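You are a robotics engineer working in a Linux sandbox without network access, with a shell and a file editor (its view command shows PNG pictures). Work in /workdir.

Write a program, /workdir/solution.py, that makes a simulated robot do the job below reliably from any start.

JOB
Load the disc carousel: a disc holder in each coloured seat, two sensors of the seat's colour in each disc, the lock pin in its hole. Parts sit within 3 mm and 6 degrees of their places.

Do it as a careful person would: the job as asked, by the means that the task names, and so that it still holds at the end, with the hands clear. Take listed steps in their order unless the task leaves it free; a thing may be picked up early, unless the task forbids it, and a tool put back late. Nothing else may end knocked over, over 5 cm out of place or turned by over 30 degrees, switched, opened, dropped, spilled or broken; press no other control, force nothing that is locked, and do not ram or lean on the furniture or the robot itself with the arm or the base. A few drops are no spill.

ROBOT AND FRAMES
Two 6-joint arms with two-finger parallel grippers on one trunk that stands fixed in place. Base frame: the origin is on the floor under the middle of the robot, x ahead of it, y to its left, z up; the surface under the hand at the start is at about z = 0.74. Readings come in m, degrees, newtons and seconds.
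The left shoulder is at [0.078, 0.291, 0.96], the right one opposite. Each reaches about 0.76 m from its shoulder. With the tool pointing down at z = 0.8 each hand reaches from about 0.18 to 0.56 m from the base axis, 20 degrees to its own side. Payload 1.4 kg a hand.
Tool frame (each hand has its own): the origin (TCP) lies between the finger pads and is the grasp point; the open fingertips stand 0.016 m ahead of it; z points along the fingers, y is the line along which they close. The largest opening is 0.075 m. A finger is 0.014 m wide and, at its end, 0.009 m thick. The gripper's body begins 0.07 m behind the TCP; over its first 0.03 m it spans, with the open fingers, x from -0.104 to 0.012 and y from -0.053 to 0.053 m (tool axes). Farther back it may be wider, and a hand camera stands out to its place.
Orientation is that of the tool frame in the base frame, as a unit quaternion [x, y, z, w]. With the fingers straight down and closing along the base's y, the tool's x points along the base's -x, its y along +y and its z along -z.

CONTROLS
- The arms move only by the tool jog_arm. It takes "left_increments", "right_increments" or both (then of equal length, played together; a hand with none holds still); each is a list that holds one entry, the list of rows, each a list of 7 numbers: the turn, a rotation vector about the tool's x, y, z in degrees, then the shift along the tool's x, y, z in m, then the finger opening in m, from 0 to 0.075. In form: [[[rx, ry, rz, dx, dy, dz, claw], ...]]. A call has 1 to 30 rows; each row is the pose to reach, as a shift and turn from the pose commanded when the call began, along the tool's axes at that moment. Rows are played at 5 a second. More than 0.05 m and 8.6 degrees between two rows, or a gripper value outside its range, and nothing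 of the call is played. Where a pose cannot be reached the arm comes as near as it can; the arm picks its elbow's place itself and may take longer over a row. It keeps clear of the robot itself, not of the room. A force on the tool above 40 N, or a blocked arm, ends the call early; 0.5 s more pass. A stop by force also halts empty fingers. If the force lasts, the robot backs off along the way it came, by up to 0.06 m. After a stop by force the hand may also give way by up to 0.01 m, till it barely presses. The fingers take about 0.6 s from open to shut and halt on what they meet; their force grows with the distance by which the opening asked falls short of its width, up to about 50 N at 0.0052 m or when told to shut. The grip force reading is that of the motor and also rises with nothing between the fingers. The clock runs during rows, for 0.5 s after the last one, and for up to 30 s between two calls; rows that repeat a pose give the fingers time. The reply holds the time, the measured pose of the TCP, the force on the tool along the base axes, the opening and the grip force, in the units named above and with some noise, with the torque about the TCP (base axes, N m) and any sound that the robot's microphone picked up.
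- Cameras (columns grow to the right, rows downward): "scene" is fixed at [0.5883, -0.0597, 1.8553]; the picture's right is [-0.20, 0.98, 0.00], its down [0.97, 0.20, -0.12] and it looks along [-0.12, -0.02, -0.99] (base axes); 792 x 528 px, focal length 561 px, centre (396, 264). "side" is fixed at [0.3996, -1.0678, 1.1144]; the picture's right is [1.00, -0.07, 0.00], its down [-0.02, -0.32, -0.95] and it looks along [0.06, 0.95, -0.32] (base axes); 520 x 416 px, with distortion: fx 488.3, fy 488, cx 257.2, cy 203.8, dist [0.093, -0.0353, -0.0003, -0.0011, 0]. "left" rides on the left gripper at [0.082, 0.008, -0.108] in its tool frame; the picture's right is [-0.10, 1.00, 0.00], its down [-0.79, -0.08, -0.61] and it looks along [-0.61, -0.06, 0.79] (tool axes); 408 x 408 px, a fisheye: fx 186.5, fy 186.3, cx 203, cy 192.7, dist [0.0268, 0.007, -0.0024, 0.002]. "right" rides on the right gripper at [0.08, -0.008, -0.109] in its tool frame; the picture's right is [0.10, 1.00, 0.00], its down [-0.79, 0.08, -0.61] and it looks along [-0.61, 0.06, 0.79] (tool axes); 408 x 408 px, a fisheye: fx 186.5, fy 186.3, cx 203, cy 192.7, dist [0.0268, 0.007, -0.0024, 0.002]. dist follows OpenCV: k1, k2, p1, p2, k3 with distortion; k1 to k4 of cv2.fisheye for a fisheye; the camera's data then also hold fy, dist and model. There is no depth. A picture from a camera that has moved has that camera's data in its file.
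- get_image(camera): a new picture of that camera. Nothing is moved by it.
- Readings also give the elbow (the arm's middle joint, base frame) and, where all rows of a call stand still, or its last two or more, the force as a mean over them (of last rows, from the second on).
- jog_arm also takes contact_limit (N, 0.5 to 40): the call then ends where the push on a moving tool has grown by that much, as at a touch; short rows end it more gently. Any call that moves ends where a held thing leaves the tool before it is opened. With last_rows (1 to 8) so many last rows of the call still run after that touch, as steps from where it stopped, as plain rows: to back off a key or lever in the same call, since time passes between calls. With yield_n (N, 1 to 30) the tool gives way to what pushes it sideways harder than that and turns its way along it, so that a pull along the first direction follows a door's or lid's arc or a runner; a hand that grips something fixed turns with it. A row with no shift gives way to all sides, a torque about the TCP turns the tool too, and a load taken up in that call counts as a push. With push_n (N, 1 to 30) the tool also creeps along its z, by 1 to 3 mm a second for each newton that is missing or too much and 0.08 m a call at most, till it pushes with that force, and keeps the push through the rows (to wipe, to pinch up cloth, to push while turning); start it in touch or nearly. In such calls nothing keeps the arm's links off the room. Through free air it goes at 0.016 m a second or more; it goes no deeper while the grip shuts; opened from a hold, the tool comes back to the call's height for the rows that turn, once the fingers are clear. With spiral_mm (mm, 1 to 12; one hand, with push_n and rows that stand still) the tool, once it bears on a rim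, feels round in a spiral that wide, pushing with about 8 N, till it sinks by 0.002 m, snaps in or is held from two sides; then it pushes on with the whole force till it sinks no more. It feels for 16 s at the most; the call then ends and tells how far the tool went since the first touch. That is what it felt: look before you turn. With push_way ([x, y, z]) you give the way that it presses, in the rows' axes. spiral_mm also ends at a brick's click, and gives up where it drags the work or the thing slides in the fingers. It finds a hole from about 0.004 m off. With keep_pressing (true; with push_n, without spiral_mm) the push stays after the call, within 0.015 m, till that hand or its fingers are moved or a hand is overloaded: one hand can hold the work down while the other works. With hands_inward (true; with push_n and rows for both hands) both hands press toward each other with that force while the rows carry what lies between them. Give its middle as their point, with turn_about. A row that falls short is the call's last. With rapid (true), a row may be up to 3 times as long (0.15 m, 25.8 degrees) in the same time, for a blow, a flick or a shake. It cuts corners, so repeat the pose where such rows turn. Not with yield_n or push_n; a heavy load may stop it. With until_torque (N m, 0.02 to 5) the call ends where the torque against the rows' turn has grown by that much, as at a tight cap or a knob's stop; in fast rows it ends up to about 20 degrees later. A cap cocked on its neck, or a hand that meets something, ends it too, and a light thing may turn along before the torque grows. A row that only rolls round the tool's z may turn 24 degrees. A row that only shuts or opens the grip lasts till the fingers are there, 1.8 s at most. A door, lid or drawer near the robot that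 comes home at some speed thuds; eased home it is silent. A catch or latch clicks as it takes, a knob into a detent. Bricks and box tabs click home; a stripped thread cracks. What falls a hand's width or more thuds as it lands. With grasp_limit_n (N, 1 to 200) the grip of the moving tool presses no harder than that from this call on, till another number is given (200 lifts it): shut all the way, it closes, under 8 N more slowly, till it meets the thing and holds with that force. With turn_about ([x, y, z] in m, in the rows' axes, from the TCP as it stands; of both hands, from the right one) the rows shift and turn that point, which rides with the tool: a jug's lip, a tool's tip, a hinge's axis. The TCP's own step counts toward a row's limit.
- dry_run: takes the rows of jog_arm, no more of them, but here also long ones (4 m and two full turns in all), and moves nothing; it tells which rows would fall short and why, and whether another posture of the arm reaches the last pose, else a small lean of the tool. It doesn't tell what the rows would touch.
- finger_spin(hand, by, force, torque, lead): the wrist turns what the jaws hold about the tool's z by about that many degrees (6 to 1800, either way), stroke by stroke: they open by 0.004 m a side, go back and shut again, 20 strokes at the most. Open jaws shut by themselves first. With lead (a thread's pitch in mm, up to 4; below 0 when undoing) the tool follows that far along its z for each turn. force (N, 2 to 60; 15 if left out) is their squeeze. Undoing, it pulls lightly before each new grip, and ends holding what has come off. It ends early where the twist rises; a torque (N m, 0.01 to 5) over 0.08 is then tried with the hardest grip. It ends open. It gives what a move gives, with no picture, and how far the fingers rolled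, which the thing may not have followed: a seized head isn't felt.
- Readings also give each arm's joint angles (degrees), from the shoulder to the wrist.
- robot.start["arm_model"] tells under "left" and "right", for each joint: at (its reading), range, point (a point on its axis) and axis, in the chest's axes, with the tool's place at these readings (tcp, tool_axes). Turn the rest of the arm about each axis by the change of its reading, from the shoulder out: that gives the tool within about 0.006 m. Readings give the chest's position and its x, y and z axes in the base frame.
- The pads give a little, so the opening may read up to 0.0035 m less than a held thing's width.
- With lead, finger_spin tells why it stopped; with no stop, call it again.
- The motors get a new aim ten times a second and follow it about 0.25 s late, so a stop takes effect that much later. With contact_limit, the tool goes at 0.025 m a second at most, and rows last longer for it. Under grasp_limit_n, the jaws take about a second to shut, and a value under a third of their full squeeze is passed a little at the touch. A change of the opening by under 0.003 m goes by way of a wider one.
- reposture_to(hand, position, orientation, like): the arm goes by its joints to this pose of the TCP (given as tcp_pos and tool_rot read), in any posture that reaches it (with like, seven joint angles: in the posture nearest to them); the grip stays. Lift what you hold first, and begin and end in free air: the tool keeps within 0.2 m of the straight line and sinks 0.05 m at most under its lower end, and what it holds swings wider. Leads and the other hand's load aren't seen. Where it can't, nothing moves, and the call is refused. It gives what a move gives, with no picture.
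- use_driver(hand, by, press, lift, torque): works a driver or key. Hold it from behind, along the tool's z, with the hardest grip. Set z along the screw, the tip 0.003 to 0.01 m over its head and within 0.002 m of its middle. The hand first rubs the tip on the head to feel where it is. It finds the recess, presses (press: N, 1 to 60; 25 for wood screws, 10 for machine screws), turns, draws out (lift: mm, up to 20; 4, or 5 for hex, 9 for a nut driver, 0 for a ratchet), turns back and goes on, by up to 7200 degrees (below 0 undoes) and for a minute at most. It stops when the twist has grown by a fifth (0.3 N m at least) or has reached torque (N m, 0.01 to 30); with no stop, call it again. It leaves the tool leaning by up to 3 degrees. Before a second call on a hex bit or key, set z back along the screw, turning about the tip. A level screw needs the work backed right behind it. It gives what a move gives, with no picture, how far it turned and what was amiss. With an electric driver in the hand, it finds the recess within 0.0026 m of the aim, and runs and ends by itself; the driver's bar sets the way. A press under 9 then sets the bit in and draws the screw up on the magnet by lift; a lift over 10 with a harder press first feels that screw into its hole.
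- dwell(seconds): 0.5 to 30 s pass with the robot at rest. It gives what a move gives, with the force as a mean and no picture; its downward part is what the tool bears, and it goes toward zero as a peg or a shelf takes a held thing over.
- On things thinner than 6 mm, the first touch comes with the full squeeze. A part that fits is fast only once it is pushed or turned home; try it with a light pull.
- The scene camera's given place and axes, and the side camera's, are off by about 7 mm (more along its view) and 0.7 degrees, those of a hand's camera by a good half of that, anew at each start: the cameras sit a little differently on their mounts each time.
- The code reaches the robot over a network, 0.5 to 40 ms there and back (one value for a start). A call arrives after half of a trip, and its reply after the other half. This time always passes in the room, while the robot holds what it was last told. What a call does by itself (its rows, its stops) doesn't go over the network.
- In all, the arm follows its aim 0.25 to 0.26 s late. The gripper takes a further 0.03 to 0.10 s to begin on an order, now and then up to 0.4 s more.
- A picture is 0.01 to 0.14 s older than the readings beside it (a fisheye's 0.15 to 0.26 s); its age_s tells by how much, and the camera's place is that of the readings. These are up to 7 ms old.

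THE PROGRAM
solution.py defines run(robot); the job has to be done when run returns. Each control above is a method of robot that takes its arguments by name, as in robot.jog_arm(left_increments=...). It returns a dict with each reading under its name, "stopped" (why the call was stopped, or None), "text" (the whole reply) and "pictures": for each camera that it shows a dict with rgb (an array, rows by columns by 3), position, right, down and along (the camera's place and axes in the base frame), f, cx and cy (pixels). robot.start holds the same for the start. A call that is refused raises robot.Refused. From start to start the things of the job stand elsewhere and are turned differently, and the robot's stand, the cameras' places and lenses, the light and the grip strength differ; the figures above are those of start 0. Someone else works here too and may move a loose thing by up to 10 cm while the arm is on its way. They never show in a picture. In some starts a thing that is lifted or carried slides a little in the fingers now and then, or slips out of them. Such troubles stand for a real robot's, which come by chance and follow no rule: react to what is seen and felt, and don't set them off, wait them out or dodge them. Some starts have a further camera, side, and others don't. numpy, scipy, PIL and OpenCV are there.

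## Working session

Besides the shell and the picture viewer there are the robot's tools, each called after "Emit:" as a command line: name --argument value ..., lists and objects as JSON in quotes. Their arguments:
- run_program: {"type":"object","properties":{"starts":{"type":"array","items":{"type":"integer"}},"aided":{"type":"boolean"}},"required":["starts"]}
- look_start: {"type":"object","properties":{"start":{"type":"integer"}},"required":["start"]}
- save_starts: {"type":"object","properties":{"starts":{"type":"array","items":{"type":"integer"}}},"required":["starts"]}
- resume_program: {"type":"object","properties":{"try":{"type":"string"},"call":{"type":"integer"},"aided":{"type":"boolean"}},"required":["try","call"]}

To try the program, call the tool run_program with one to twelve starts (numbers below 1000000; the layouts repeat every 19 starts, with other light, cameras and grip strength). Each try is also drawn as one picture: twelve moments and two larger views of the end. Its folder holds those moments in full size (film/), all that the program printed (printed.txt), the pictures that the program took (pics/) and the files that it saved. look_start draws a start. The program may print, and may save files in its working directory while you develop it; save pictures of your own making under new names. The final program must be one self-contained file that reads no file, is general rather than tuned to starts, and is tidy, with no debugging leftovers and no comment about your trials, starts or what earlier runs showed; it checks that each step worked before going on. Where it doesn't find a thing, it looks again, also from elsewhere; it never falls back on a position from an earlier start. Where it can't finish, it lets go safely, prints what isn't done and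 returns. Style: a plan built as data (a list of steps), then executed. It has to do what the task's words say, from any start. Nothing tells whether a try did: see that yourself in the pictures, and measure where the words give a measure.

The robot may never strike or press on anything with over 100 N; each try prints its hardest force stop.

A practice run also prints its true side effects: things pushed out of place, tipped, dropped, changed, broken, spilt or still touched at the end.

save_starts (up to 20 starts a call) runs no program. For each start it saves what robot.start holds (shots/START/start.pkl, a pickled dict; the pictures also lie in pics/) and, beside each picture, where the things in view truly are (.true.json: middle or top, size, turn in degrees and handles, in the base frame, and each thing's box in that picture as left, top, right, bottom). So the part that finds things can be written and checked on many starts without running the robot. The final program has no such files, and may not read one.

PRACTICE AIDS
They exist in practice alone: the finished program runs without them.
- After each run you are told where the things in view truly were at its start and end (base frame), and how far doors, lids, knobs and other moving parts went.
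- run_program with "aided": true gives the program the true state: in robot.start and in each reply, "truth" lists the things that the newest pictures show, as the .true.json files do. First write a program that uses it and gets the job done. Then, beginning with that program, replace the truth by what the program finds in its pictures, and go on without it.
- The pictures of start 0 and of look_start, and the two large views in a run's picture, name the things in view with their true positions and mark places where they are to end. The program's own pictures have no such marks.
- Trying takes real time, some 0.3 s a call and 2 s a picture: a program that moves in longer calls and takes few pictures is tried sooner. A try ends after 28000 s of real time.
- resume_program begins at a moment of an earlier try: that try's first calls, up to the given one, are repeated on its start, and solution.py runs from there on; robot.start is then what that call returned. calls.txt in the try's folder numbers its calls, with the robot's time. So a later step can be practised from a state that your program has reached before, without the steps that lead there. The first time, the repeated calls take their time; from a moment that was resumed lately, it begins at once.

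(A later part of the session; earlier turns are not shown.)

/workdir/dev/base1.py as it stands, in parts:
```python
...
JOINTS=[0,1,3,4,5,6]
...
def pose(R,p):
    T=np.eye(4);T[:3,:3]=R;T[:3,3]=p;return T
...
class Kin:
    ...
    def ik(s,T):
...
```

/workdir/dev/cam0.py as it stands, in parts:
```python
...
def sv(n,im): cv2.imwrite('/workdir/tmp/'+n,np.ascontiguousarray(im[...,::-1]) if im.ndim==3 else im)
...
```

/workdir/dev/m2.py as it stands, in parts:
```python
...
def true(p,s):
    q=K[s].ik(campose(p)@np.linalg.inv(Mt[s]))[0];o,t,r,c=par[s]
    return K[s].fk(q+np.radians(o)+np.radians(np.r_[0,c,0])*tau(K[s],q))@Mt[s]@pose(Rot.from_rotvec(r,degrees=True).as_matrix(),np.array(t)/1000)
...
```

```bash
cd /workdir; for f in cal2 fing0 exp3; do echo "#### $f"; cat dev/$f.py; done
```

```text
#### cal2
from cal1 import *
L=pickle.load(open('runs/003_start0/log.pkl','rb'))
for s in K:
    prev=np.radians(st[s+'_joint angles'])[JOINTS];pl=np.zeros(6);H={}
    for i,(n,kw,r,t) in enumerate(L):
        if n=='jog_arm':
            q=np.radians(r[s+'_joint angles'])[JOINTS];pl=np.clip(pl+(q-prev)/np.radians(0.15),-1,1);prev=q
        H[i]=pl
    for d in D:
        if d['s']==s:d['pl']=H[d['i']]
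e=run(lambda d,y:d['tau']*np.r_[0,y[:4],0]+d['pl']*y[4:],10,'compl+play')
e=run(lambda d,y:d['tau']*np.r_[0,y[:4],0]+d['pl']*y[4:10]+np.tanh(d['tau']/0.1)*np.r_[0,0,0,y[10:12],0],12,'compl+play+g')
for d,ee in list(zip(D,e))[::3]: print(d['s'][0],np.degrees(d['q']).round(0),d['tau'].round(2),ee.round(2))
#### fing0
from geo0 import *
from base1 import *
from scipy.sparse import lil_matrix
Z=np.array([16,8,0,-10,-20,-32,-44.])
g0=np.r_[7+(16-Z)*0.1,[2.5,4,6,8.5,12,17,21],[-3,-10,-17,-26,-35,-46,-66],16]
zs=np.arange(13,-42,-2.5)
def model(g,w):
    x1,t,x2=[np.interp(-zs,-Z,g[7*k:7*k+7]) for k in range(3)]
    out=[];tan=[];out_=[]
    for s in (-1,1):
        a=np.c_[x1,s*(w*500+t),zs];b=np.c_[x2,s*(w*500+0*t),zs]
        c=np.array([[g[0],s*(w*500+g[7]*0.5),g[21]]])
        out+=[a,b,c];tan+=[np.gradient(a,axis=0),np.gradient(b,axis=0),[[0,1,0]]]
        out_+=[np.tile([0,s,0],(len(a),1)),np.tile([0,-s,0],(len(a),1)),[[0,0,1]]]
    return np.vstack(out)/1000,np.vstack(tan),np.vstack(out_)
def meas(p,T,g,w,L):
    X,t,o=model(g,w);uv=proj(p,T,X);t=proj(p,T,X+1e-5*t)-uv;n=np.c_[t[:,1],-t[:,0]];n/=np.linalg.norm(n,axis=1)[:,None]
    n*=np.sign((n*(proj(p,T,X+1e-5*o)-uv)).sum(1))[:,None]
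    s=np.arange(-L-2,L+2.01,0.25)
    v=sample(p['rgb'].max(-1).astype(np.float32),uv[:,None]+s[None,:,None]*n[:,None])
    gr=ndimage.gaussian_filter1d(v,2,axis=1,order=1)*4
    gr2=gr.copy();gr2[:,:8]=-1e9;gr2[:,-8:]=-1e9
    j=gr2.argmax(1);i=np.arange(len(j));a,b,c=gr[i,j-1],gr[i,j],gr[i,j+1]
    off=s[j]+0.25*np.clip(0.5*(a-c)/(a-2*b+c-1e-9),-1,1)
    ok=(b>10)&(b>=a)&(b>=c)&(v[i,j-5]<100)
    return ok,uv+off[:,None]*n,n
sets=[]
for s in range(19):
    st=pickle.load(open(f'shots/{s}/start.pkl','rb'))
    for side in ('left','right'):
        K=Kin(st,side);M=np.linalg.inv(K.fk(np.radians(st['arm_model'][side]['at'])[JOINTS]))@campose(st['pictures'][side])
        sets.append([M,[(st['pictures'][side],st[side+'_width'])]])
        if s<5: print(side,M[:3,3],Rot.from_matrix(M[:3,:3]).as_rotvec(degrees=True))
L=pickle.load(open('runs/002_start0/log.pkl','rb'))
for i,(n,kw,r,t) in enumerate(L):
    if n=='get_image' and kw['camera']=='right' and 0.02<L[i-1][2]['right_width']<0.07: sets[1][1].append((r['pictures']['right'],L[i-1][2]['right_width']));print(sets[1][1][-1][1])
g=g0.copy();xs=np.zeros((len(sets),6))
sig=np.r_[[0.004]*3,[0.005]*3]
for L,free in ((10,0),(8,0),(5,0),(4,1),(3,1),(2,1),(2,1),(2,1)):
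    M=[[meas(p,delta(T,x),g,w,L) for p,w in P] for (T,P),x in zip(sets,xs)]
    def res(y,parts=False):
        gg=g+y[:22]*free;out=[]
        for k,((T,P),MM) in enumerate(zip(sets,M)):
            x=y[22+6*k:28+6*k]*sig
            out.append(np.concatenate([((proj(p,delta(T,x),model(gg,w)[0][ok])-m[ok])*n[ok]).sum(1)*(3 if len(P)>1 else 1) for (p,w),(ok,m,n) in zip(P,MM)]+[x/sig*0.3]))
        return out if parts else np.r_[np.concatenate(out),(gg-g0)*0.05]
    y0=np.r_[np.zeros(22),(xs/sig).ravel()];parts=res(y0,True);S=lil_matrix((sum(map(len,parts))+22,len(y0)));S[:,:22]=1;a=0
    for k,q in enumerate(parts): S[a:a+len(q),22+6*k:28+6*k]=1;a+=len(q)
    r=least_squares(res,y0,jac_sparsity=S,loss='soft_l1',f_scale=L/5,max_nfev=12,x_scale='jac')
    g=g+r.x[:22]*free;xs=r.x[22:].reshape(-1,6)*sig
    print(L,np.median(np.abs(r.fun)),len(r.fun))
print(g[:21].reshape(3,7).round(1),g[21])
print('mean',xs.mean(0)*1000,'std',xs.std(0)*1000);print(xs[:6]*1000)
pickle.dump(g,open('tmp/fing.pkl','wb'))
sv('a.png',np.vstack([np.hstack([draw(p,delta(sets[k][0],xs[k]),model(g,w)[0],4)[560:1040,330:1330] for k,(p,w) in row]) for row in ([(0,sets[0][1][0]),(1,sets[1][1][-1])],[(7,sets[7][1][0]),(12,sets[12][1][0])])]))
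#### exp3
def run(robot):
    LOG.append(('start',{},robot.start,0))
    try: body(robot)
    finally: pickle.dump(LOG,open('log.pkl','wb'))
def body(robot):
    L=Arm(robot,'left');R=Arm(robot,'right')
    side=lambda:call(robot,'get_image',camera='side')
    for yaw,w in ((0,0.075),(-90,0.075),(-90,0.0),(-179,0.075)):
        R.go(tool([0.30,-0.68,0.96],yaw if yaw>-170 else -165),hold=3,w=w);side();R.pic()
    R.go(tool([0.36,-0.3,0.96],0));
    # the left camera looks at the right gripper
    R.go(tool([0.36,-0.05,0.93],0),w=0.03,hold=2)
    for p,yaw,tilt in (([0.36,0.12,0.93],-90,30),([0.40,0.12,0.96],-100,45)):
        L.go(tool(p,yaw,tilt),hold=2);L.pic()
    R.go(tool([0.36,-0.05,0.93],90),w=0.03,hold=2);L.pic()
    R.go(tool([0.3,-0.4,0.96],0),w=0.075)
    # discs from near
    for p,yaw,tilt in (([0.40,0.18,0.83],0,0),([0.42,0.18,0.79],0,0),([0.49,0.19,0.80],0,10),([0.41,0.20,0.82],70,25),([0.46,0.285,0.80],0,30),([0.53,0.285,0.79],0,15)):
        L.go(tool(p,yaw,tilt),hold=2);L.pic()
    L.go(tool([0.3,0.4,0.96],0))
    for p,yaw,tilt in (([0.486,-0.598,0.84],-72,0),([0.486,-0.598,0.81],-72,20),([0.486,-0.598,0.83],18,20),([0.53,-0.59,0.81],0,20),([0.59,-0.457,0.83],-10,30),([0.65,-0.33,0.83],0,35),([0.67,-0.33,0.82],0,40)):
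        R.go(tool(p,yaw,tilt),hold=2);R.pic()
    R.go(tool([0.45,-0.3,0.92],0))
    for p,yaw,tilt in (([0.40,-0.11,0.83],20,0),([0.44,-0.11,0.83],20,0),([0.38,-0.11,0.84],30,30)):
        R.go(tool(p,yaw,tilt),hold=2);R.pic()
    R.go(tool([0.3,-0.4,0.96],0))
    for y in (0,45,90):
        R.go(tool([0.3,-0.3,0.90],y))
        for z in (0.77,0.82,0.9):
            Ts=[tool([x,-0.15,z],y+20) for x in np.arange(0.3,0.05,-0.02)]
            rows=[]
            for T in Ts:
                D=np.linalg.inv(R.cmd)@T
                rows.append([float(v) for v in [*Rot.from_matrix(D[:3,:3]).as_rotvec(degrees=True),*D[:3,3],R.w]])
            print(y+20,z,call(robot,'dry_run',right_increments=[rows])['text'][:330])
```

```bash
cd /workdir; cat dev/cal0.py dev/cal1.py; cat shots/0/pics/000_scene.true.json; echo; cat shots/0/pics/000_right.json; echo; python3 -c "
import pickle
st=pickle.load(open('shots/0/start.pkl','rb'))
print(st.keys()); print(st['text'][:3000]); print(st['arm_model'])
"
```

```text
from geo0 import *
from base1 import *
import sys
L=pickle.load(open('runs/003_start0/log.pkl','rb'))
st=L[0][2]
g=np.array([0.094,0.03798,0.030755,0.00253,0.02724,0.00144])*92/94
D=[]
K={s:Kin(st,s) for s in ['left','right']}
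Mt={s:np.linalg.inv(K[s].fk(np.radians(st['arm_model'][s]['at'])[JOINTS]))@campose(st['pictures'][s]) for s in K}
print(Mt)
for i,(n,kw,r,t) in enumerate(L):
    if n=='get_image' and kw['camera'] in K:
        s=kw['camera'];p=r['pictures'][s]
        T=campose(p);q=K[s].ik(T@np.linalg.inv(Mt[s]))[0]
        T[:3,3]-=[0.483,-0.13,0.783];T=delta(T,np.r_[0,0,0,np.radians([1.6,0.3,-2.3] if s=='right' else [1.1,2.4,-2.3])]);T=coarse(p,T,g);T,n,e=fit(p,T,g)
        print(s,n,round(e,3),end='; ')
        D.append(dict(s=s,q=q,T=T,n=n,e=e,i=i,p=p,r=L[i-1][2]))
pickle.dump((D,Mt,st),open('tmp/cal.pkl','wb'))
from geo0 import *
from base1 import *
D,Mt,st=pickle.load(open('tmp/cal.pkl','rb'))
K={s:Kin(st,s) for s in ['left','right']}
D=[d for d in D if d['n']>150 and d['e']<0.25 and d['i']<135]
def tau(k,q):
    T,P,A=k.fk(q,True)
    C=[(1,0.5*(P[1]+P[2]),1.2),(2,0.5*(P[2]+P[3]),1.0),(3,0.5*(P[3]+P[4]),0.45),(4,P[5],0.4),(5,T[:3,3]+T[:3,:3]@[-0.044,0,-0.09],0.6)]
    return np.array([sum(A[j]@np.cross(c-P[j],[0,0,-9.81*m]) for l,c,m in C if l>=j) for j in range(6)])
for d in D: d['tau']=tau(K[d['s']],d['q'])
def run(feat,nf,name):
    def res(x):
        out=[]
        for d in D:
            y=x[5:17+nf] if d['s']=='left' else x[17+nf:]
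            q=d['q']+y[:6]+feat(d,y[12:])
            T=K[d['s']].fk(q)@Mt[d['s']]@pose(Rot.from_rotvec(y[9:12]).as_matrix(),y[6:9])
            O=d['T'].copy();O[:3,3]*=1+x[4];O=pose(turn(EZ,x[3]),x[:3]+[0.483,-0.13,0.783])@O
            E=np.linalg.inv(O)@T
            out.append(np.r_[O[:3,:3]@(E[:3,:3]@[0,0,0.135]+E[:3,3]-[0,0,0.135])*1000,O[:3,:3]@Rot.from_matrix(E[:3,:3]).as_rotvec(degrees=True)*3])
        return np.r_[np.ravel(out),x*2]
    r=least_squares(res,np.zeros(5+2*(12+nf)))
    e=r.fun[:6*len(D)].reshape(-1,6)/[1,1,1,3,3,3];x=r.x
    print(name,'rms',e.std(0).round(2),'car',x[:5])
    for y in (x[5:17+nf],x[17+nf:]): print('  off',np.degrees(y[:6]).round(2),'he',(y[6:9]*1000).round(1),np.degrees(y[9:12]).round(2),'f',np.degrees(y[12:]).round(2))
    return e
if __name__=='__main__':
    run(lambda d,y:0,0,'offset')
    run(lambda d,y:d['tau']*np.r_[0,y,0],4,'compl')
    run(lambda d,y:(d['q']-np.radians([0,45,70,50,90,0]))*y,6,'gain')
    e=run(lambda d,y:d['tau']*np.r_[0,y[:4],0]+(d['q']-np.radians([0,45,70,50,90,0]))*y[4:],10,'both')
    e=run(lambda d,y:d['tau']*np.r_[0,y[:4],0]+np.tanh(d['tau']/0.05)*np.r_[0,0,0,y[4:6],0],6,'compl+play')
    for d,ee in zip(D,e): print(d['s'][0],np.degrees(d['q']).round(0),d['tau'].round(2),ee.round(2))
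{"time_s": 0.0, "things": [{"name": "disc holder", "centre": [0.4, 0.18, 0.75], "size": [0.058, 0.054, 0.02], "yaw": 104.0, "tilt": 0, "foot_top_z": [0.74, 0.76], "box": [511, 249, 543, 278]}, {"name": "green-top sensor", "centre": [0.673, -0.194, 0.758], "size": [0.028, 0.011, 0.036], "yaw": -121.0, "tilt": 0, "foot_top_z": [0.74, 0.776], "box": [304, 356, 318, 368]}, {"name": "green-top sensor", "centre": [0.59, -0.457, 0.758], "size": [0.028, 0.011, 0.036], "yaw": 131.0, "tilt": 0, "foot_top_z": [0.74, 0.776], "box": [178, 287, 198, 298]}, {"name": "disc holder", "centre": [0.365, 0.068, 0.75], "size": [0.058, 0.054, 0.02], "yaw": -58.0, "tilt": 0, "foot_top_z": [0.74, 0.76], "box": [459, 219, 489, 249]}, {"name": "blue-top sensor", "centre": [0.652, -0.051, 0.758], "size": [0.028, 0.011, 0.036], "yaw": 102.0, "tilt": 0, "foot_top_z": [0.74, 0.776], "box": [379, 363, 394, 370]}, {"name": "blue-top sensor", "centre": [0.325, -0.481, 0.758], "size": [0.028, 0.011, 0.036], "yaw": 67.0, "tilt": 0, "foot_top_z": [0.74, 0.776], "box": [200, 152, 218, 168]}, {"name": "disc holder", "centre": [0.447, 0.285, 0.75], "size": [0.058, 0.054, 0.02], "yaw": -76.0, "tilt": 0, "foot_top_z": [0.74, 0.76], "box": [559, 283, 591, 311]}, {"name": "purple-top sensor", "centre": [0.431, -0.261, 0.758], "size": [0.028, 0.011, 0.036], "yaw": -131.0, "tilt": 0, "foot_top_z": [0.74, 0.776], "box": [298, 226, 308, 239]}, {"name": "purple-top sensor", "centre": [0.437, -0.589, 0.758], "size": [0.028, 0.011, 0.036], "yaw": -29.0, "tilt": 0, "foot_top_z": [0.74, 0.776], "box": [132, 195, 152, 211]}, {"name": "disc holder", "centre": [0.635, 0.056, 0.75], "size": [0.058, 0.054, 0.02], "yaw": 93.0, "tilt": 0, "foot_top_z": [0.74, 0.76], "box": [427, 354, 458, 384]}, {"name": "red-top sensor", "centre":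 [0.354, -0.26, 0.758], "size": [0.028, 0.011, 0.036], "yaw": -22.0, "tilt": 0, "foot_top_z": [0.74, 0.776], "box": [308, 188, 320, 204]}, {"name": "red-top sensor", "centre": [0.335, -0.546, 0.758], "size": [0.028, 0.011, 0.036], "yaw": 58.0, "tilt": 0, "foot_top_z": [0.74, 0.776], "box": [167, 150, 185, 167]}, {"name": "disc holder", "centre": [0.482, 0.073, 0.75], "size": [0.058, 0.054, 0.02], "yaw": 17.0, "tilt": 0, "foot_top_z": [0.74, 0.76], "box": [451, 278, 480, 308]}, {"name": "yellow-top sensor", "centre": [0.486, -0.598, 0.758], "size": [0.028, 0.011, 0.036], "yaw": -72.0, "tilt": 0, "foot_top_z": [0.74, 0.776], "box": [121, 221, 143, 231]}, {"name": "yellow-top sensor", "centre": [0.324, -0.363, 0.758], "size": [0.028, 0.011, 0.036], "yaw": 8.0, "tilt": 0, "foot_top_z": [0.74, 0.776], "box": [262, 162, 272, 180]}, {"name": "lock pin", "centre": [0.672, -0.33, 0.763], "size": [0.023, 0.023, 0.046], "yaw": -100.0, "tilt": 0, "foot_top_z": [0.74, 0.786], "box": [233, 341, 247, 354]}]}
{"position": [0.1922, -0.4553, 1.0863], "right": [-0.0937, 0.9955, -0.0155], "down": [0.7868, 0.0835, 0.6116], "along": [0.6101, 0.0451, -0.791], "f": 186.5, "cx": 203.0, "cy": 192.7, "fy": 186.3, "dist": [0.0268, 0.007, -0.0024, 0.002], "model": "fisheye", "age_s": 0.193}
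dict_keys(['stopped', 'text', 'time_s', 'left_tcp_pos', 'left_tool_rot', 'left_contact_force', 'left_torque', 'left_width', 'left_gripper_force', 'left_joint angles', 'left_elbow', 'right_tcp_pos', 'right_tool_rot', 'right_contact_force', 'right_torque', 'right_width', 'right_gripper_force', 'right_joint angles', 'right_elbow', 'chest position', 'chest axes', 'pictures', 'arm_model'])
time_s: 0.0
left_tcp_pos: [0.2908, 0.1635, 0.9762]
left_tool_rot: [0.002, 1.0, -0.002, 0.003]
left_contact_force: [0.2, 0.8, -0.3]
left_torque: [0.01, -0.01, 0.0]
left_width: 0.0751
left_gripper_force: 0.0
left_joint angles: [26.4, 7.3, 0.0, 97.6, 74.8, 90.0, 26.3]
left_elbow: [0.1072, 0.2774, 1.2216]
right_tcp_pos: [0.2717, -0.4491, 0.9756]
right_tool_rot: [0.003, 1.0, -0.007, 0.0]
right_contact_force: [0.8, 0.3, -1.0]
right_torque: [0.0, -0.02, -0.01]
right_width: 0.075
right_gripper_force: 0.0
right_joint angles: [-29.9, 4.8, 0.0, 100.6, 74.2, 90.7, -29.6]
right_elbow: [0.0955, -0.3207, 1.223]
chest position: [-0.0001, -0.0, 0.96]
chest axes: [[1.0, 0.0, 0.0], [0.0, 1.0, 0.0], [0.0, 0.0, 1.0]]
{'left': {'at': [26.44, 7.28, 0.0, 97.64, 74.77, 89.96, 26.26], 'range': [[-148.0, 173.0], [-88.0, 118.0], [0.0, 0.0], [2.0, 175.0], [-88.0, 88.0], [2.0, 178.0], [-118.0, 118.0]], 'point': [[0.06, 0.3, -0.0409], [0.0779, 0.2911, 0.0], [0.0779, 0.2911, 0.0], [0.1078, 0.2762, 0.2619], [0.3337, 0.1639, 0.2568], [0.3694, 0.1461, 0.183], [0.3342, 0.1636, 0.1475]], 'axis': [[0.0, 0.0, -1.0], [0.4453, 0.8954, 0.0], [0.0, 0.0, 0.0], [0.4453, 0.8954, 0.0], [0.4453, 0.8954, 0.0], [0.8954, -0.4453, 0.0055], [-0.0046, 0.003, 1.0]], 'slides': [False, False, False, False, False, False, False], 'tcp': [0.2908, 0.1634, 0.0163], 'tool_axes': [[-1.0, 0.0031, -0.0046], [0.0031, 1.0, -0.003], [0.0046, -0.003, -1.0]]},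 'right': {'at': [-29.89, 4.83, 0.0, 100.56, 74.22, 90.69, -29.63], 'range': [[-148.0, 173.0], [-88.0, 118.0], [0.0, 0.0], [2.0, 175.0], [-88.0, 88.0], [2.0, 178.0], [-118.0, 118.0]], 'point': [[0.06, -0.3, -0.0409], [0.0774, -0.3099, 0.0], [0.0774, -0.3099, 0.0], [0.0966, -0.321, 0.2631], [0.3152, -0.4467, 0.2559], [0.3499, -0.4666, 0.1822], [0.3156, -0.4474, 0.1466]], 'axis': [[0.0, 0.0, 1.0], [0.4984, 0.867, 0.0], [0.0, 0.0, 0.0], [0.4984, 0.867, 0.0], [0.4984, 0.867, 0.0], [-0.8669, 0.4984, -0.0069], [-0.0001, -0.0139, -0.9999]], 'slides': [False, False, False, False, False, False, False], 'tcp': [0.2716, -0.4491, 0.0156], 'tool_axes': [[-1.0, 0.0047, 0.0], [0.0047, 0.9999, -0.0139], [-0.0001, -0.0139, -0.9999]]}}
```

View /workdir/start0/pics/000_scene.png

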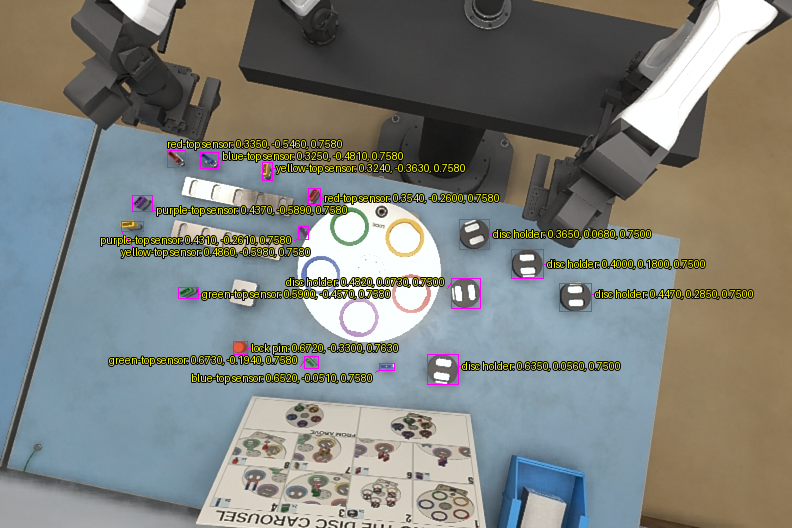

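View /workdir/start0/pics/000_side.png

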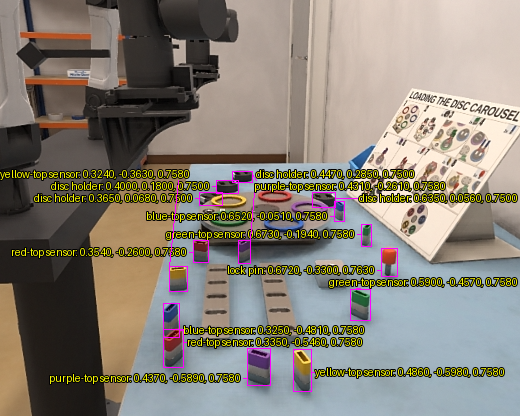

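View /workdir/tmp/a.png

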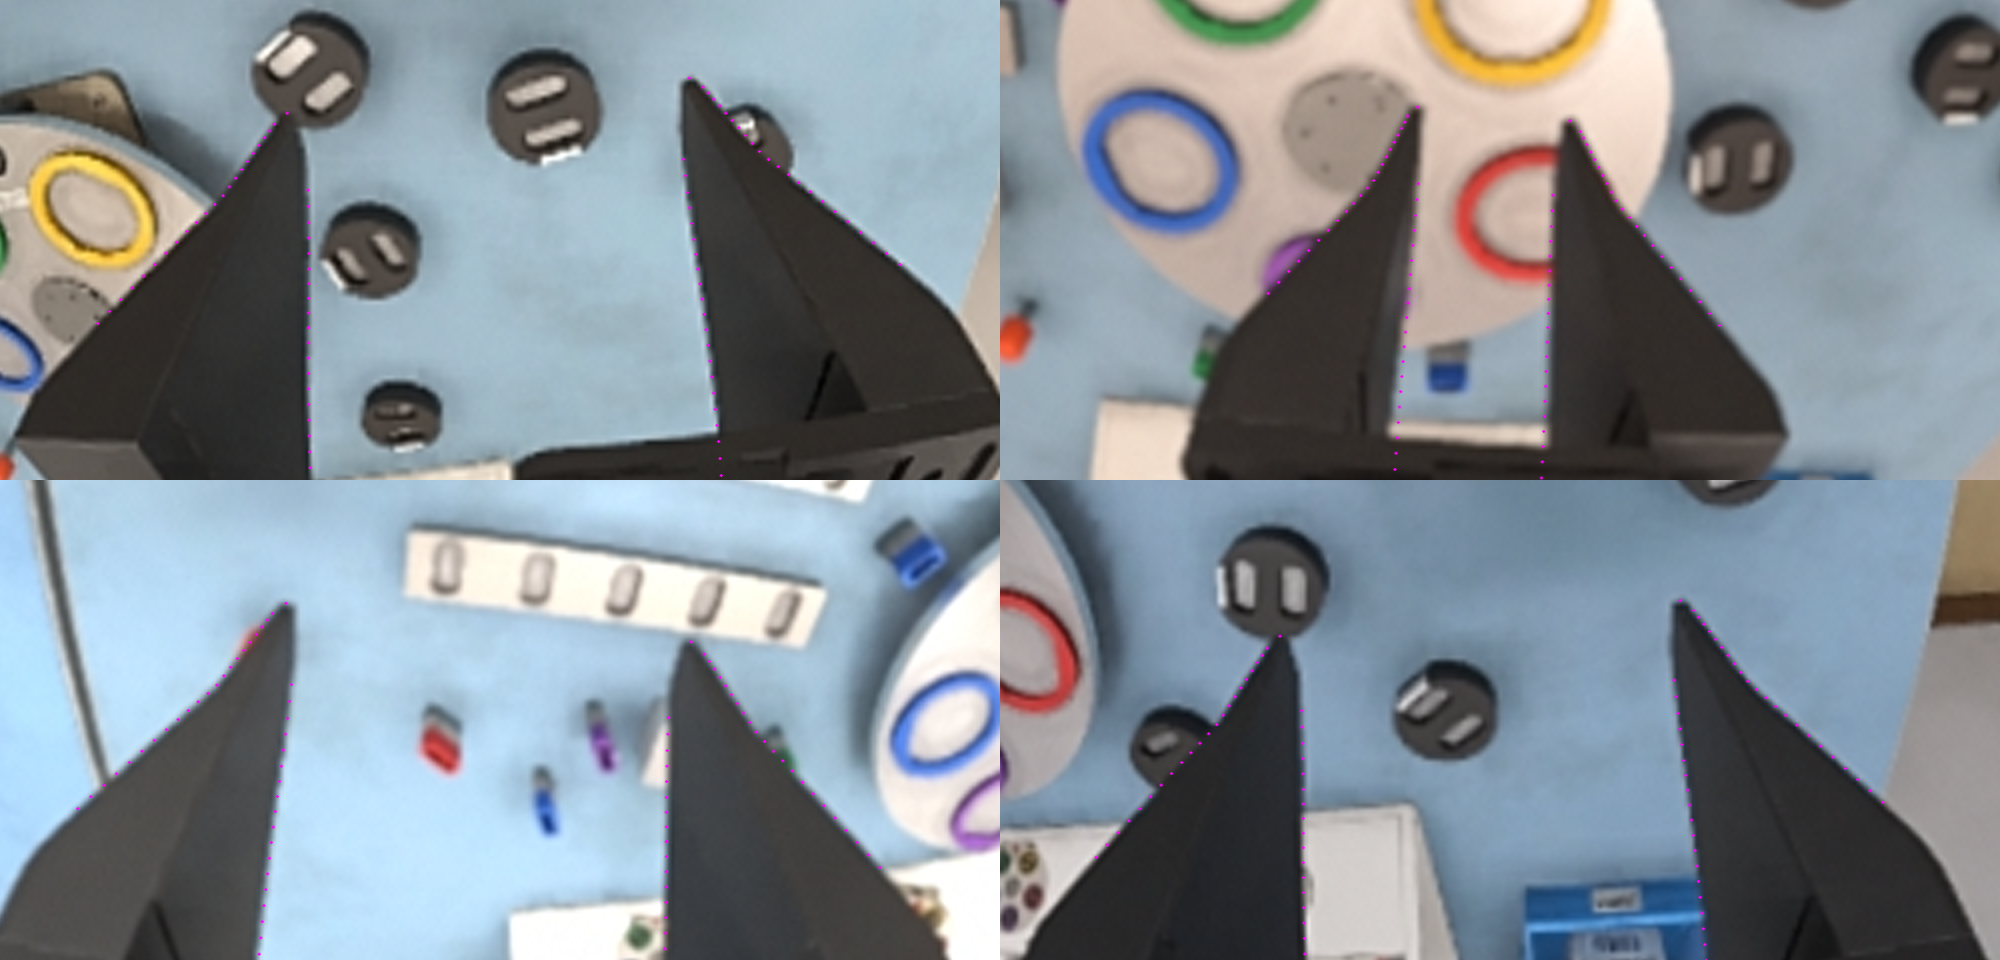

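```bash
cd /workdir; cat dev/exp2.py; cat > dev/fr0.py <<'E'
from base1 import *
for run in ('003','004'):
    L=pickle.load(open(f'runs/{run}_start0/log.pkl','rb'));st=L[0][2]
    for s in ('right',):
        K=Kin(st,s);cmd=pose(Rot.from_quat(st[s+'_tool_rot']).as_matrix(),st[s+'_tcp_pos']);prev=np.array(st[s+'_joint angles'])[JOINTS];pc=prev
        for i,(n,kw,r,t) in enumerate(L):
            if n=='jog_arm' and s+'_increments' in kw:
                row=kw[s+'_increments'][0][-1];cmd=cmd@pose(Rot.from_rotvec(row[:3],degrees=True).as_matrix(),row[3:6])
                T=pose(Rot.from_quat(r[s+'_tool_rot']).as_matrix(),r[s+'_tcp_pos'])
                q=np.degrees(K.ik(T)[0]);qc=np.degrees(K.ik(cmd)[0]);qr=np.array(r[s+'_joint angles'])[JOINTS]
                if run=='003': print(i,len(kw[s+'_increments'][0]),'dc',(qc-pc).round(2),'e',(qc-q).round(2),'rd',np.abs(q-qr).max().round(2),[k for k in kw if 'incr' not in k])
                pc=qc
E
python3 dev/fr0.py
```

```text
def run(robot):
    LOG.append(('start',{},robot.start,0))
    try: body(robot)
    finally: pickle.dump(LOG,open('log.pkl','wb'))
def body(robot):
    L=Arm(robot,'left');R=Arm(robot,'right')
    rng=np.random.default_rng(0)
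    L.go(tool([0.25,0.45,0.98],20))
    C=np.array([0.483,-0.13])
    for A,sy in ((R,-0.3),(L,0.3)):
        n=0
        while n<22:
            p=np.r_[C+rng.uniform([-0.12,-0.17],[0.12,0.17]),rng.uniform(0.87,0.94)]
            az=np.degrees(np.arctan2(p[1]-sy,p[0]-0.06))
            T=tool(p,az+rng.uniform(-100,100),rng.uniform(-10,35),rng.uniform(-8,8))
            if A.kin.ik(T)[1]<4: continue
            cam=T[:3,3]+T[:3,:3]@[0.082,0,-0.108];d=np.r_[C,0.78]-cam
            if d@T[:3,:3]@[-0.3,0,0.95]/np.linalg.norm(d)<0.8: continue
            A.go(T,hold=2);A.pic();n+=1
        A.go(tool([0.25,sy*1.5,0.98],sy*60))
    R.go(tool([0.42,-0.2,0.9],20))
    for k in range(4): R.dwell(0.5)
    for k in range(3): R.dwell(2)
    R.shift([0,0,-0.04],2)
    for k in range(6): R.shift([0,0,0])
    R.shift([0.02,0,0],2)
    for k in range(3): R.shift([0,0,0],hold=10)
    for d in np.r_[np.eye(3),-np.eye(3)]:
        for k in range(4): R.shift(d*0.002,hold=1)
    R.go(tool([0.47,-0.13,0.9],20));R.pic()
    R.go(tool([0.46,-0.235,0.83],10),w=0);R.pic()
    R.shift([0,0,-0.05],10,contact_limit=5);R.pic()
    R.cmd=R.T
    R.shift([0,0,0],hold=5,push_n=8)
    R.cmd=R.T
    R.shift([-0.025,0.01,0],10,push_n=8);R.pic()
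    R.cmd=R.T
    R.shift([0,0,0.08],4)
    R.go(tool([0.47,-0.13,0.9],20));R.pic()
    R.go(tool([0.25,-0.45,0.98],-20))
    call(robot,'get_image',camera='scene')
2 26 dc [ 45.93  38.29 -31.14  -8.39  26.6  128.98] e [ 0.11  0.9  -0.78 -0.2   0.42  0.42] rd 0.12 []
4 29 dc [   8.98    8.57  -22.9     7.55  -53.88 -186.45] e [ 0.23  1.06 -1.26  0.69 -0.38 -0.48] rd 0.19 []
6 29 dc [ -2.02 -24.11  47.55 -22.11  45.65 162.61] e [-0.29 -0.88  0.52 -0.36  0.47  0.39] rd 0.13 []
8 20 dc [  -6.17   20.3   -35.1     9.82  -26.13 -117.68] e [-0.33  0.61 -0.44  0.18 -0.34 -0.59] rd 0.09 []
10 9 dc [  2.6    3.82 -10.09  20.18   6.27 -30.97] e [ 0.08  0.84 -0.98  0.52  0.29 -0.49] rd 0.09 []
12 24 dc [ 28.1  -20.1   28.2  -19.81  29.46 130.86] e [ 0.08 -0.52 -0.1  -0.02  0.34  0.41] rd 0.09 []
14 18 dc [ -33.01   -4.48   12.07   -3.62  -24.61 -110.28] e [-0.35 -0.33 -0.2   0.18 -0.23 -0.56] rd 0.09 []
16 9 dc [ -4.7   12.72 -15.16   5.8   -7.66  36.69] e [-0.41  1.19 -1.29  0.71 -0.66  0.47] rd 0.19 []
18 15 dc [33.35  0.12 -4.84 -3.13 20.17 92.88] e [ 0.12  0.51 -0.54 -0.32  0.52  0.39] rd 0.21 []
20 15 dc [-19.8    1.38 -11.34  18.04 -12.8  -86.93] e [-0.27  0.49 -0.34  0.22 -0.47 -0.28] rd 0.11 []
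22 9 dc [ -1.8    5.49   2.75 -32.16   2.28  26.  ] e [-0.22  0.36  0.42 -0.74  0.59  0.33] rd 0.15 []
24 13 dc [  2.25 -22.61  38.34  10.04 -10.03 -44.99] e [ 0.07 -1.03  0.83  0.05 -0.51 -0.53] rd 0.19 []
26 10 dc [-14.36  22.33 -36.47  -6.9   -3.66  -2.56] e [-0.28  0.94 -1.   -0.26 -0.21 -0.09] rd 0.17 []
28 20 dc [ 14.47   3.82 -21.43  33.94  19.65 115.06] e [ 0.07  0.81 -0.95  0.53  0.28  0.45] rd 0.09 []
30 23 dc [   3.51  -14.76   42.27  -18.64   -6.95 -122.19] e [ 0.23 -0.79  0.34 -0.19 -0.28 -0.5 ] rd 0.07 []
32 11 dc [-13.29  12.09 -33.64  -5.72 -26.91 -11.59] e [-0.26  0.99 -1.04  0.03 -0.5  -0.56] rd 0.19 []
34 16 dc [ -6.78 -39.64  56.9   -7.14  21.84  27.03] e [-0.41 -0.58  0.48 -0.41  0.3   0.35] rd 0.11 []
36 15 dc [  4.06  39.09 -55.3   16.4   -3.24  29.24] e [ 0.31  1.21 -1.54  0.87 -0.25  0.41] rd 0.11 []
38 17 dc [ 19.32 -15.08  33.2   -3.46 -11.   -69.16] e [ 0.19 -0.7   0.24 -0.1  -0.32 -0.51] rd 0.09 []
40 27 dc [-12.59  10.21 -21.91  16.08  24.19 139.78] e [-0.33  0.71 -0.72  0.27  0.37  0.52] rd 0.13 []
42 30 dc [   5.79    7.04   -5.94   -1.7   -30.75 -167.65] e [ 0.26  0.94 -0.81 -0.07 -0.35 -0.36] rd 0.18 []
44 24 dc [ 19.15 -24.57  36.48 -46.78  30.47  96.28] e [ 0.19 -0.74  0.36 -0.53  0.47  0.53] rd 0.09 []
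46 16 dc [-78.27 -22.2    8.92  42.97  -9.69 -22.53] e [-0.32 -0.73  0.54  0.19 -0.51 -0.37] rd 0.13 []
92 11 dc [ 51.18  31.64 -23.73  -7.91  -0.    13.18] e [ 0.07  0.41 -0.19 -0.45  0.02  0.35] rd 0.23 []
100 2 dc [ 0.    2.07  5.97 -8.04  0.    0.  ] e [ 0.08  0.55  0.67 -0.64  0.06  0.36] rd 0.06 []
101 1 dc [0. 0. 0. 0. 0. 0.] e [-0.01  0.53  0.68 -0.62  0.06  0.38] rd 0.08 []
102 1 dc [0. 0. 0. 0. 0. 0.] e [-0.02  0.55  0.64 -0.61  0.06  0.38] rd 0.09 []
103 1 dc [0. 0. 0. 0. 0. 0.] e [-0.02  0.55  0.63 -0.59  0.06  0.38] rd 0.08 []
104 1 dc [ 0.  0. -0.  0.  0.  0.] e [-0.02  0.57  0.59 -0.58  0.06  0.37] rd 0.08 []
105 1 dc [0. 0. 0. 0. 0. 0.] e [-0.01  0.57  0.57 -0.55  0.06  0.39] rd 0.09 []
106 1 dc [0. 0. 0. 0. 0. 0.] e [-0.01  0.48  0.7  -0.71  0.07  0.39] rd 0.14 []
107 2 dc [-0.72  4.39 -7.34  2.96  0.   -0.72] e [-0.36  0.68 -0.68  0.34 -0.03 -0.21] rd 0.07 []
108 11 dc [0. 0. 0. 0. 0. 0.] e [-0.34  0.56 -0.4   0.18 -0.03 -0.31] rd 0.08 []
109 11 dc [0. 0. 0. 0. 0. 0.] e [-0.33  0.54 -0.37  0.17 -0.03 -0.29] rd 0.06 []
110 11 dc [0. 0. 0. 0. 0. 0.] e [-0.32  0.5  -0.29  0.14 -0.03 -0.28] rd 0.1 []
111 2 dc [-0.07  0.46 -0.78  0.32  0.   -0.07] e [-0.35  0.5  -0.37  0.1  -0.02 -0.31] rd 0.11 []
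112 2 dc [-0.07  0.46 -0.79  0.33  0.   -0.07] e [-0.42  0.66 -0.55  0.12 -0.02 -0.38] rd 0.1 []
113 2 dc [-0.07  0.47 -0.8   0.33  0.   -0.07] e [-0.31  0.49 -0.17 -0.09 -0.02 -0.27] rd 0.09 []
114 2 dc [-0.07  0.47 -0.81  0.34  0.   -0.07] e [-0.37  0.52 -0.49  0.19 -0.02 -0.34] rd 0.08 []
115 2 dc [ 0.25  0.13 -0.22  0.09 -0.    0.25] e [-0.17  0.62 -0.48  0.1  -0.02 -0.13] rd 0.02 []
116 2 dc [ 0.25  0.13 -0.22  0.09 -0.    0.25] e [-0.06  0.58 -0.4   0.05 -0.02 -0.02] rd 0.12 []
117 2 dc [ 0.25  0.13 -0.23  0.1  -0.    0.25] e [ 0.07  0.5  -0.38  0.11 -0.02  0.22] rd 0.12 []
118 2 dc [ 0.25  0.14 -0.23  0.1  -0.    0.25] e [ 0.18  0.43 -0.26  0.06 -0.02  0.33] rd 0.07 []
119 2 dc [ 0.   -0.1  -0.28  0.39  0.    0.  ] e [ 0.21  0.32 -0.27 -0.05 -0.    0.36] rd 0.09 []
120 2 dc [ 0.   -0.1  -0.29  0.39  0.    0.  ] e [ 0.21  0.18 -0.04 -0.14 -0.    0.36] rd 0.11 []
121 2 dc [ 0.   -0.1  -0.29  0.39  0.    0.  ] e [ 0.2   0.03 -0.19 -0.07  0.02  0.35] rd 0.17 []
122 2 dc [ 0.   -0.1  -0.3   0.39  0.    0.  ] e [ 0.22  0.01 -0.29  0.05  0.02  0.37] rd 0.15 []
123 2 dc [ 0.07 -0.48  0.83 -0.35 -0.    0.07] e [ 0.12 -0.38  0.41 -0.13  0.13  0.4 ] rd 0.13 []
124 2 dc [ 0.07 -0.48  0.82 -0.34 -0.    0.07] e [ 0.17 -0.86  0.72 -0.43  0.06  0.45] rd 0.06 []
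125 2 dc [ 0.07 -0.47  0.81 -0.33 -0.    0.07] e [ 0.2  -1.09  0.69 -0.64 -0.01  0.49] rd 0.19 []
126 2 dc [ 0.07 -0.47  0.8  -0.33 -0.    0.07] e [ 0.15 -1.07  0.65 -0.62 -0.01  0.43] rd 0.15 []
127 2 dc [-0.25 -0.13  0.23 -0.09  0.   -0.25] e [-0.02 -0.85  0.29 -0.34  0.1   0.15] rd 0.15 []
128 2 dc [-0.25 -0.13  0.22 -0.09  0.   -0.25] e [-0.11 -0.95  0.48 -0.44  0.09 -0.08] rd 0.13 []
129 2 dc [-0.25 -0.13  0.22 -0.09  0.   -0.25] e [-0.27 -0.84  0.26 -0.33  0.09 -0.23] rd 0.18 []
130 2 dc [-0.25 -0.13  0.22 -0.09  0.   -0.25] e [-0.39 -0.9   0.38 -0.39  0.09 -0.36] rd 0.12 []
131 2 dc [ 0.    0.11  0.29 -0.39  0.    0.  ] e [-0.34 -0.72  0.23 -0.31  0.08 -0.3 ] rd 0.08 []
132 2 dc [ 0.    0.11  0.28 -0.39  0.    0.  ] e [-0.31 -0.6   0.1  -0.19  0.07 -0.27] rd 0.07 []
133 2 dc [ 0.    0.11  0.28 -0.39  0.    0.  ] e [-0.31 -0.45  0.19 -0.31  0.06 -0.27] rd 0.13 []
134 2 dc [ 0.    0.11  0.27 -0.39  0.    0.  ] e [-0.32 -0.28  0.05 -0.22  0.04 -0.28] rd 0.16 []
135 8 dc [  7.02  14.86 -35.63  20.77  -0.     7.02] e [ 0.22  1.45 -1.78  0.72  0.15  0.5 ] rd 0.06 []
137 8 dc [-12.98  -9.95  34.15 -24.2    0.    -2.98] e [-0.34 -1.07  0.83 -0.68 -0.04 -0.47] rd 0.19 []
139 10 dc [ 0.    4.43  4.09 -8.52  0.    0.  ] e [-0.38  2.22  1.51 -3.16 -0.05 -0.51] rd 0.09 ['contact_limit']
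141 6 dc [-0.  0.  0.  0.  0. -0.] e [-0.4   2.12  1.57 -3.12 -0.05 -0.53] rd 0.23 ['push_n']
142 10 dc [ 1.86 -4.69  8.73 -4.04 -0.    1.86] e [ 0.59  2.08  2.4   0.58 -1.3   0.64] rd 0.14 ['push_n']
144 4 dc [ -0.25  -5.42 -10.01  15.43   0.    -0.25] e [-0.1  -0.97 -1.16  1.71 -0.76  0.11] rd 0.09 []
145 8 dc [ 11.64  17.36 -34.14  21.46  -2.32   1.54] e [ 0.03  1.74 -3.04  2.64 -0.4  -0.07] rd 0.12 []
147 17 dc [-56.96 -52.18  57.28  -5.28   4.97 -16.76] e [-0.53 -0.18 -1.4   1.38  0.83 -0.67] rd 0.08 []
```

```bash
cd /workdir; cat > dev/crop0.py <<'E'
from cam0 import *
L=pickle.load(open('runs/004_start0/log.pkl','rb'))
P=[list(r['pictures'].values())[0] for n,kw,r,t in L if n=='get_image' and kw['camera'] in('left','right')]
print(len(P))
ims=[cv2.resize(p['rgb'][90:250,110:290],None,fx=2.7,fy=2.7,interpolation=cv2.INTER_CUBIC) for p in P[7:23]]
sv('a.png',np.vstack([np.hstack(ims[i:i+4]) for i in range(0,16,4)]))
E
python3 dev/crop0.py; python3 - <<'E'
import json,collections
for s in range(19):
    names={}
    for c in ('scene','side','left','right'):
        for t in json.load(open(f'/workdir/shots/{s}/pics/000_{c}.true.json'))['things']: names[(t['name'],tuple(t['centre']))]=t
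    print(s,len(names),dict(collections.Counter(k[0].split()[-1] for k in names)),{tuple(t['size']) for t in names.values()})
E
```

```text
23
0 16 {'holder': 5, 'sensor': 10, 'pin': 1} {(0.023, 0.023, 0.046), (0.058, 0.054, 0.02), (0.028, 0.011, 0.036)}
1 16 {'holder': 5, 'sensor': 10, 'pin': 1} {(0.023, 0.023, 0.046), (0.058, 0.054, 0.02), (0.028, 0.011, 0.036)}
2 16 {'holder': 5, 'sensor': 10, 'pin': 1} {(0.023, 0.023, 0.046), (0.058, 0.054, 0.02), (0.028, 0.011, 0.036)}
3 16 {'holder': 5, 'sensor': 10, 'pin': 1} {(0.023, 0.023, 0.046), (0.058, 0.054, 0.02), (0.028, 0.011, 0.036)}
4 16 {'holder': 5, 'sensor': 10, 'pin': 1} {(0.023, 0.023, 0.046), (0.058, 0.054, 0.02), (0.028, 0.011, 0.036)}
5 16 {'holder': 5, 'sensor': 10, 'pin': 1} {(0.023, 0.023, 0.046), (0.058, 0.054, 0.02), (0.028, 0.011, 0.036)}
6 16 {'holder': 5, 'sensor': 10, 'pin': 1} {(0.023, 0.023, 0.046), (0.058, 0.054, 0.02), (0.028, 0.011, 0.036)}
7 16 {'holder': 5, 'sensor': 10, 'pin': 1} {(0.023, 0.023, 0.046), (0.058, 0.054, 0.02), (0.028, 0.011, 0.036)}
8 16 {'holder': 5, 'sensor': 10, 'pin': 1} {(0.023, 0.023, 0.046), (0.058, 0.054, 0.02), (0.028, 0.011, 0.036)}
9 16 {'holder': 5, 'sensor': 10, 'pin': 1} {(0.023, 0.023, 0.046), (0.058, 0.054, 0.02), (0.028, 0.011, 0.036)}
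10 16 {'holder': 5, 'sensor': 10, 'pin': 1} {(0.023, 0.023, 0.046), (0.058, 0.054, 0.02), (0.028, 0.011, 0.036)}
11 16 {'holder': 5, 'sensor': 10, 'pin': 1} {(0.023, 0.023, 0.046), (0.058, 0.054, 0.02), (0.028, 0.011, 0.036)}
12 16 {'holder': 5, 'sensor': 10, 'pin': 1} {(0.023, 0.023, 0.046), (0.058, 0.054, 0.02), (0.028, 0.011, 0.036)}
13 16 {'holder': 5, 'sensor': 10, 'pin': 1} {(0.023, 0.023, 0.046), (0.058, 0.054, 0.02), (0.028, 0.011, 0.036)}
14 16 {'holder': 5, 'sensor': 10, 'pin': 1} {(0.023, 0.023, 0.046), (0.058, 0.054, 0.02), (0.028, 0.011, 0.036)}
15 16 {'holder': 5, 'sensor': 10, 'pin': 1} {(0.023, 0.023, 0.046), (0.058, 0.054, 0.02), (0.028, 0.011, 0.036)}
16 16 {'holder': 5, 'sensor': 10, 'pin': 1} {(0.023, 0.023, 0.046), (0.058, 0.054, 0.02), (0.028, 0.011, 0.036)}
17 16 {'holder': 5, 'sensor': 10, 'pin': 1} {(0.023, 0.023, 0.046), (0.058, 0.054, 0.02), (0.028, 0.011, 0.036)}
18 16 {'holder': 5, 'sensor': 10, 'pin': 1} {(0.023, 0.023, 0.046), (0.058, 0.054, 0.02), (0.028, 0.011, 0.036)}
```

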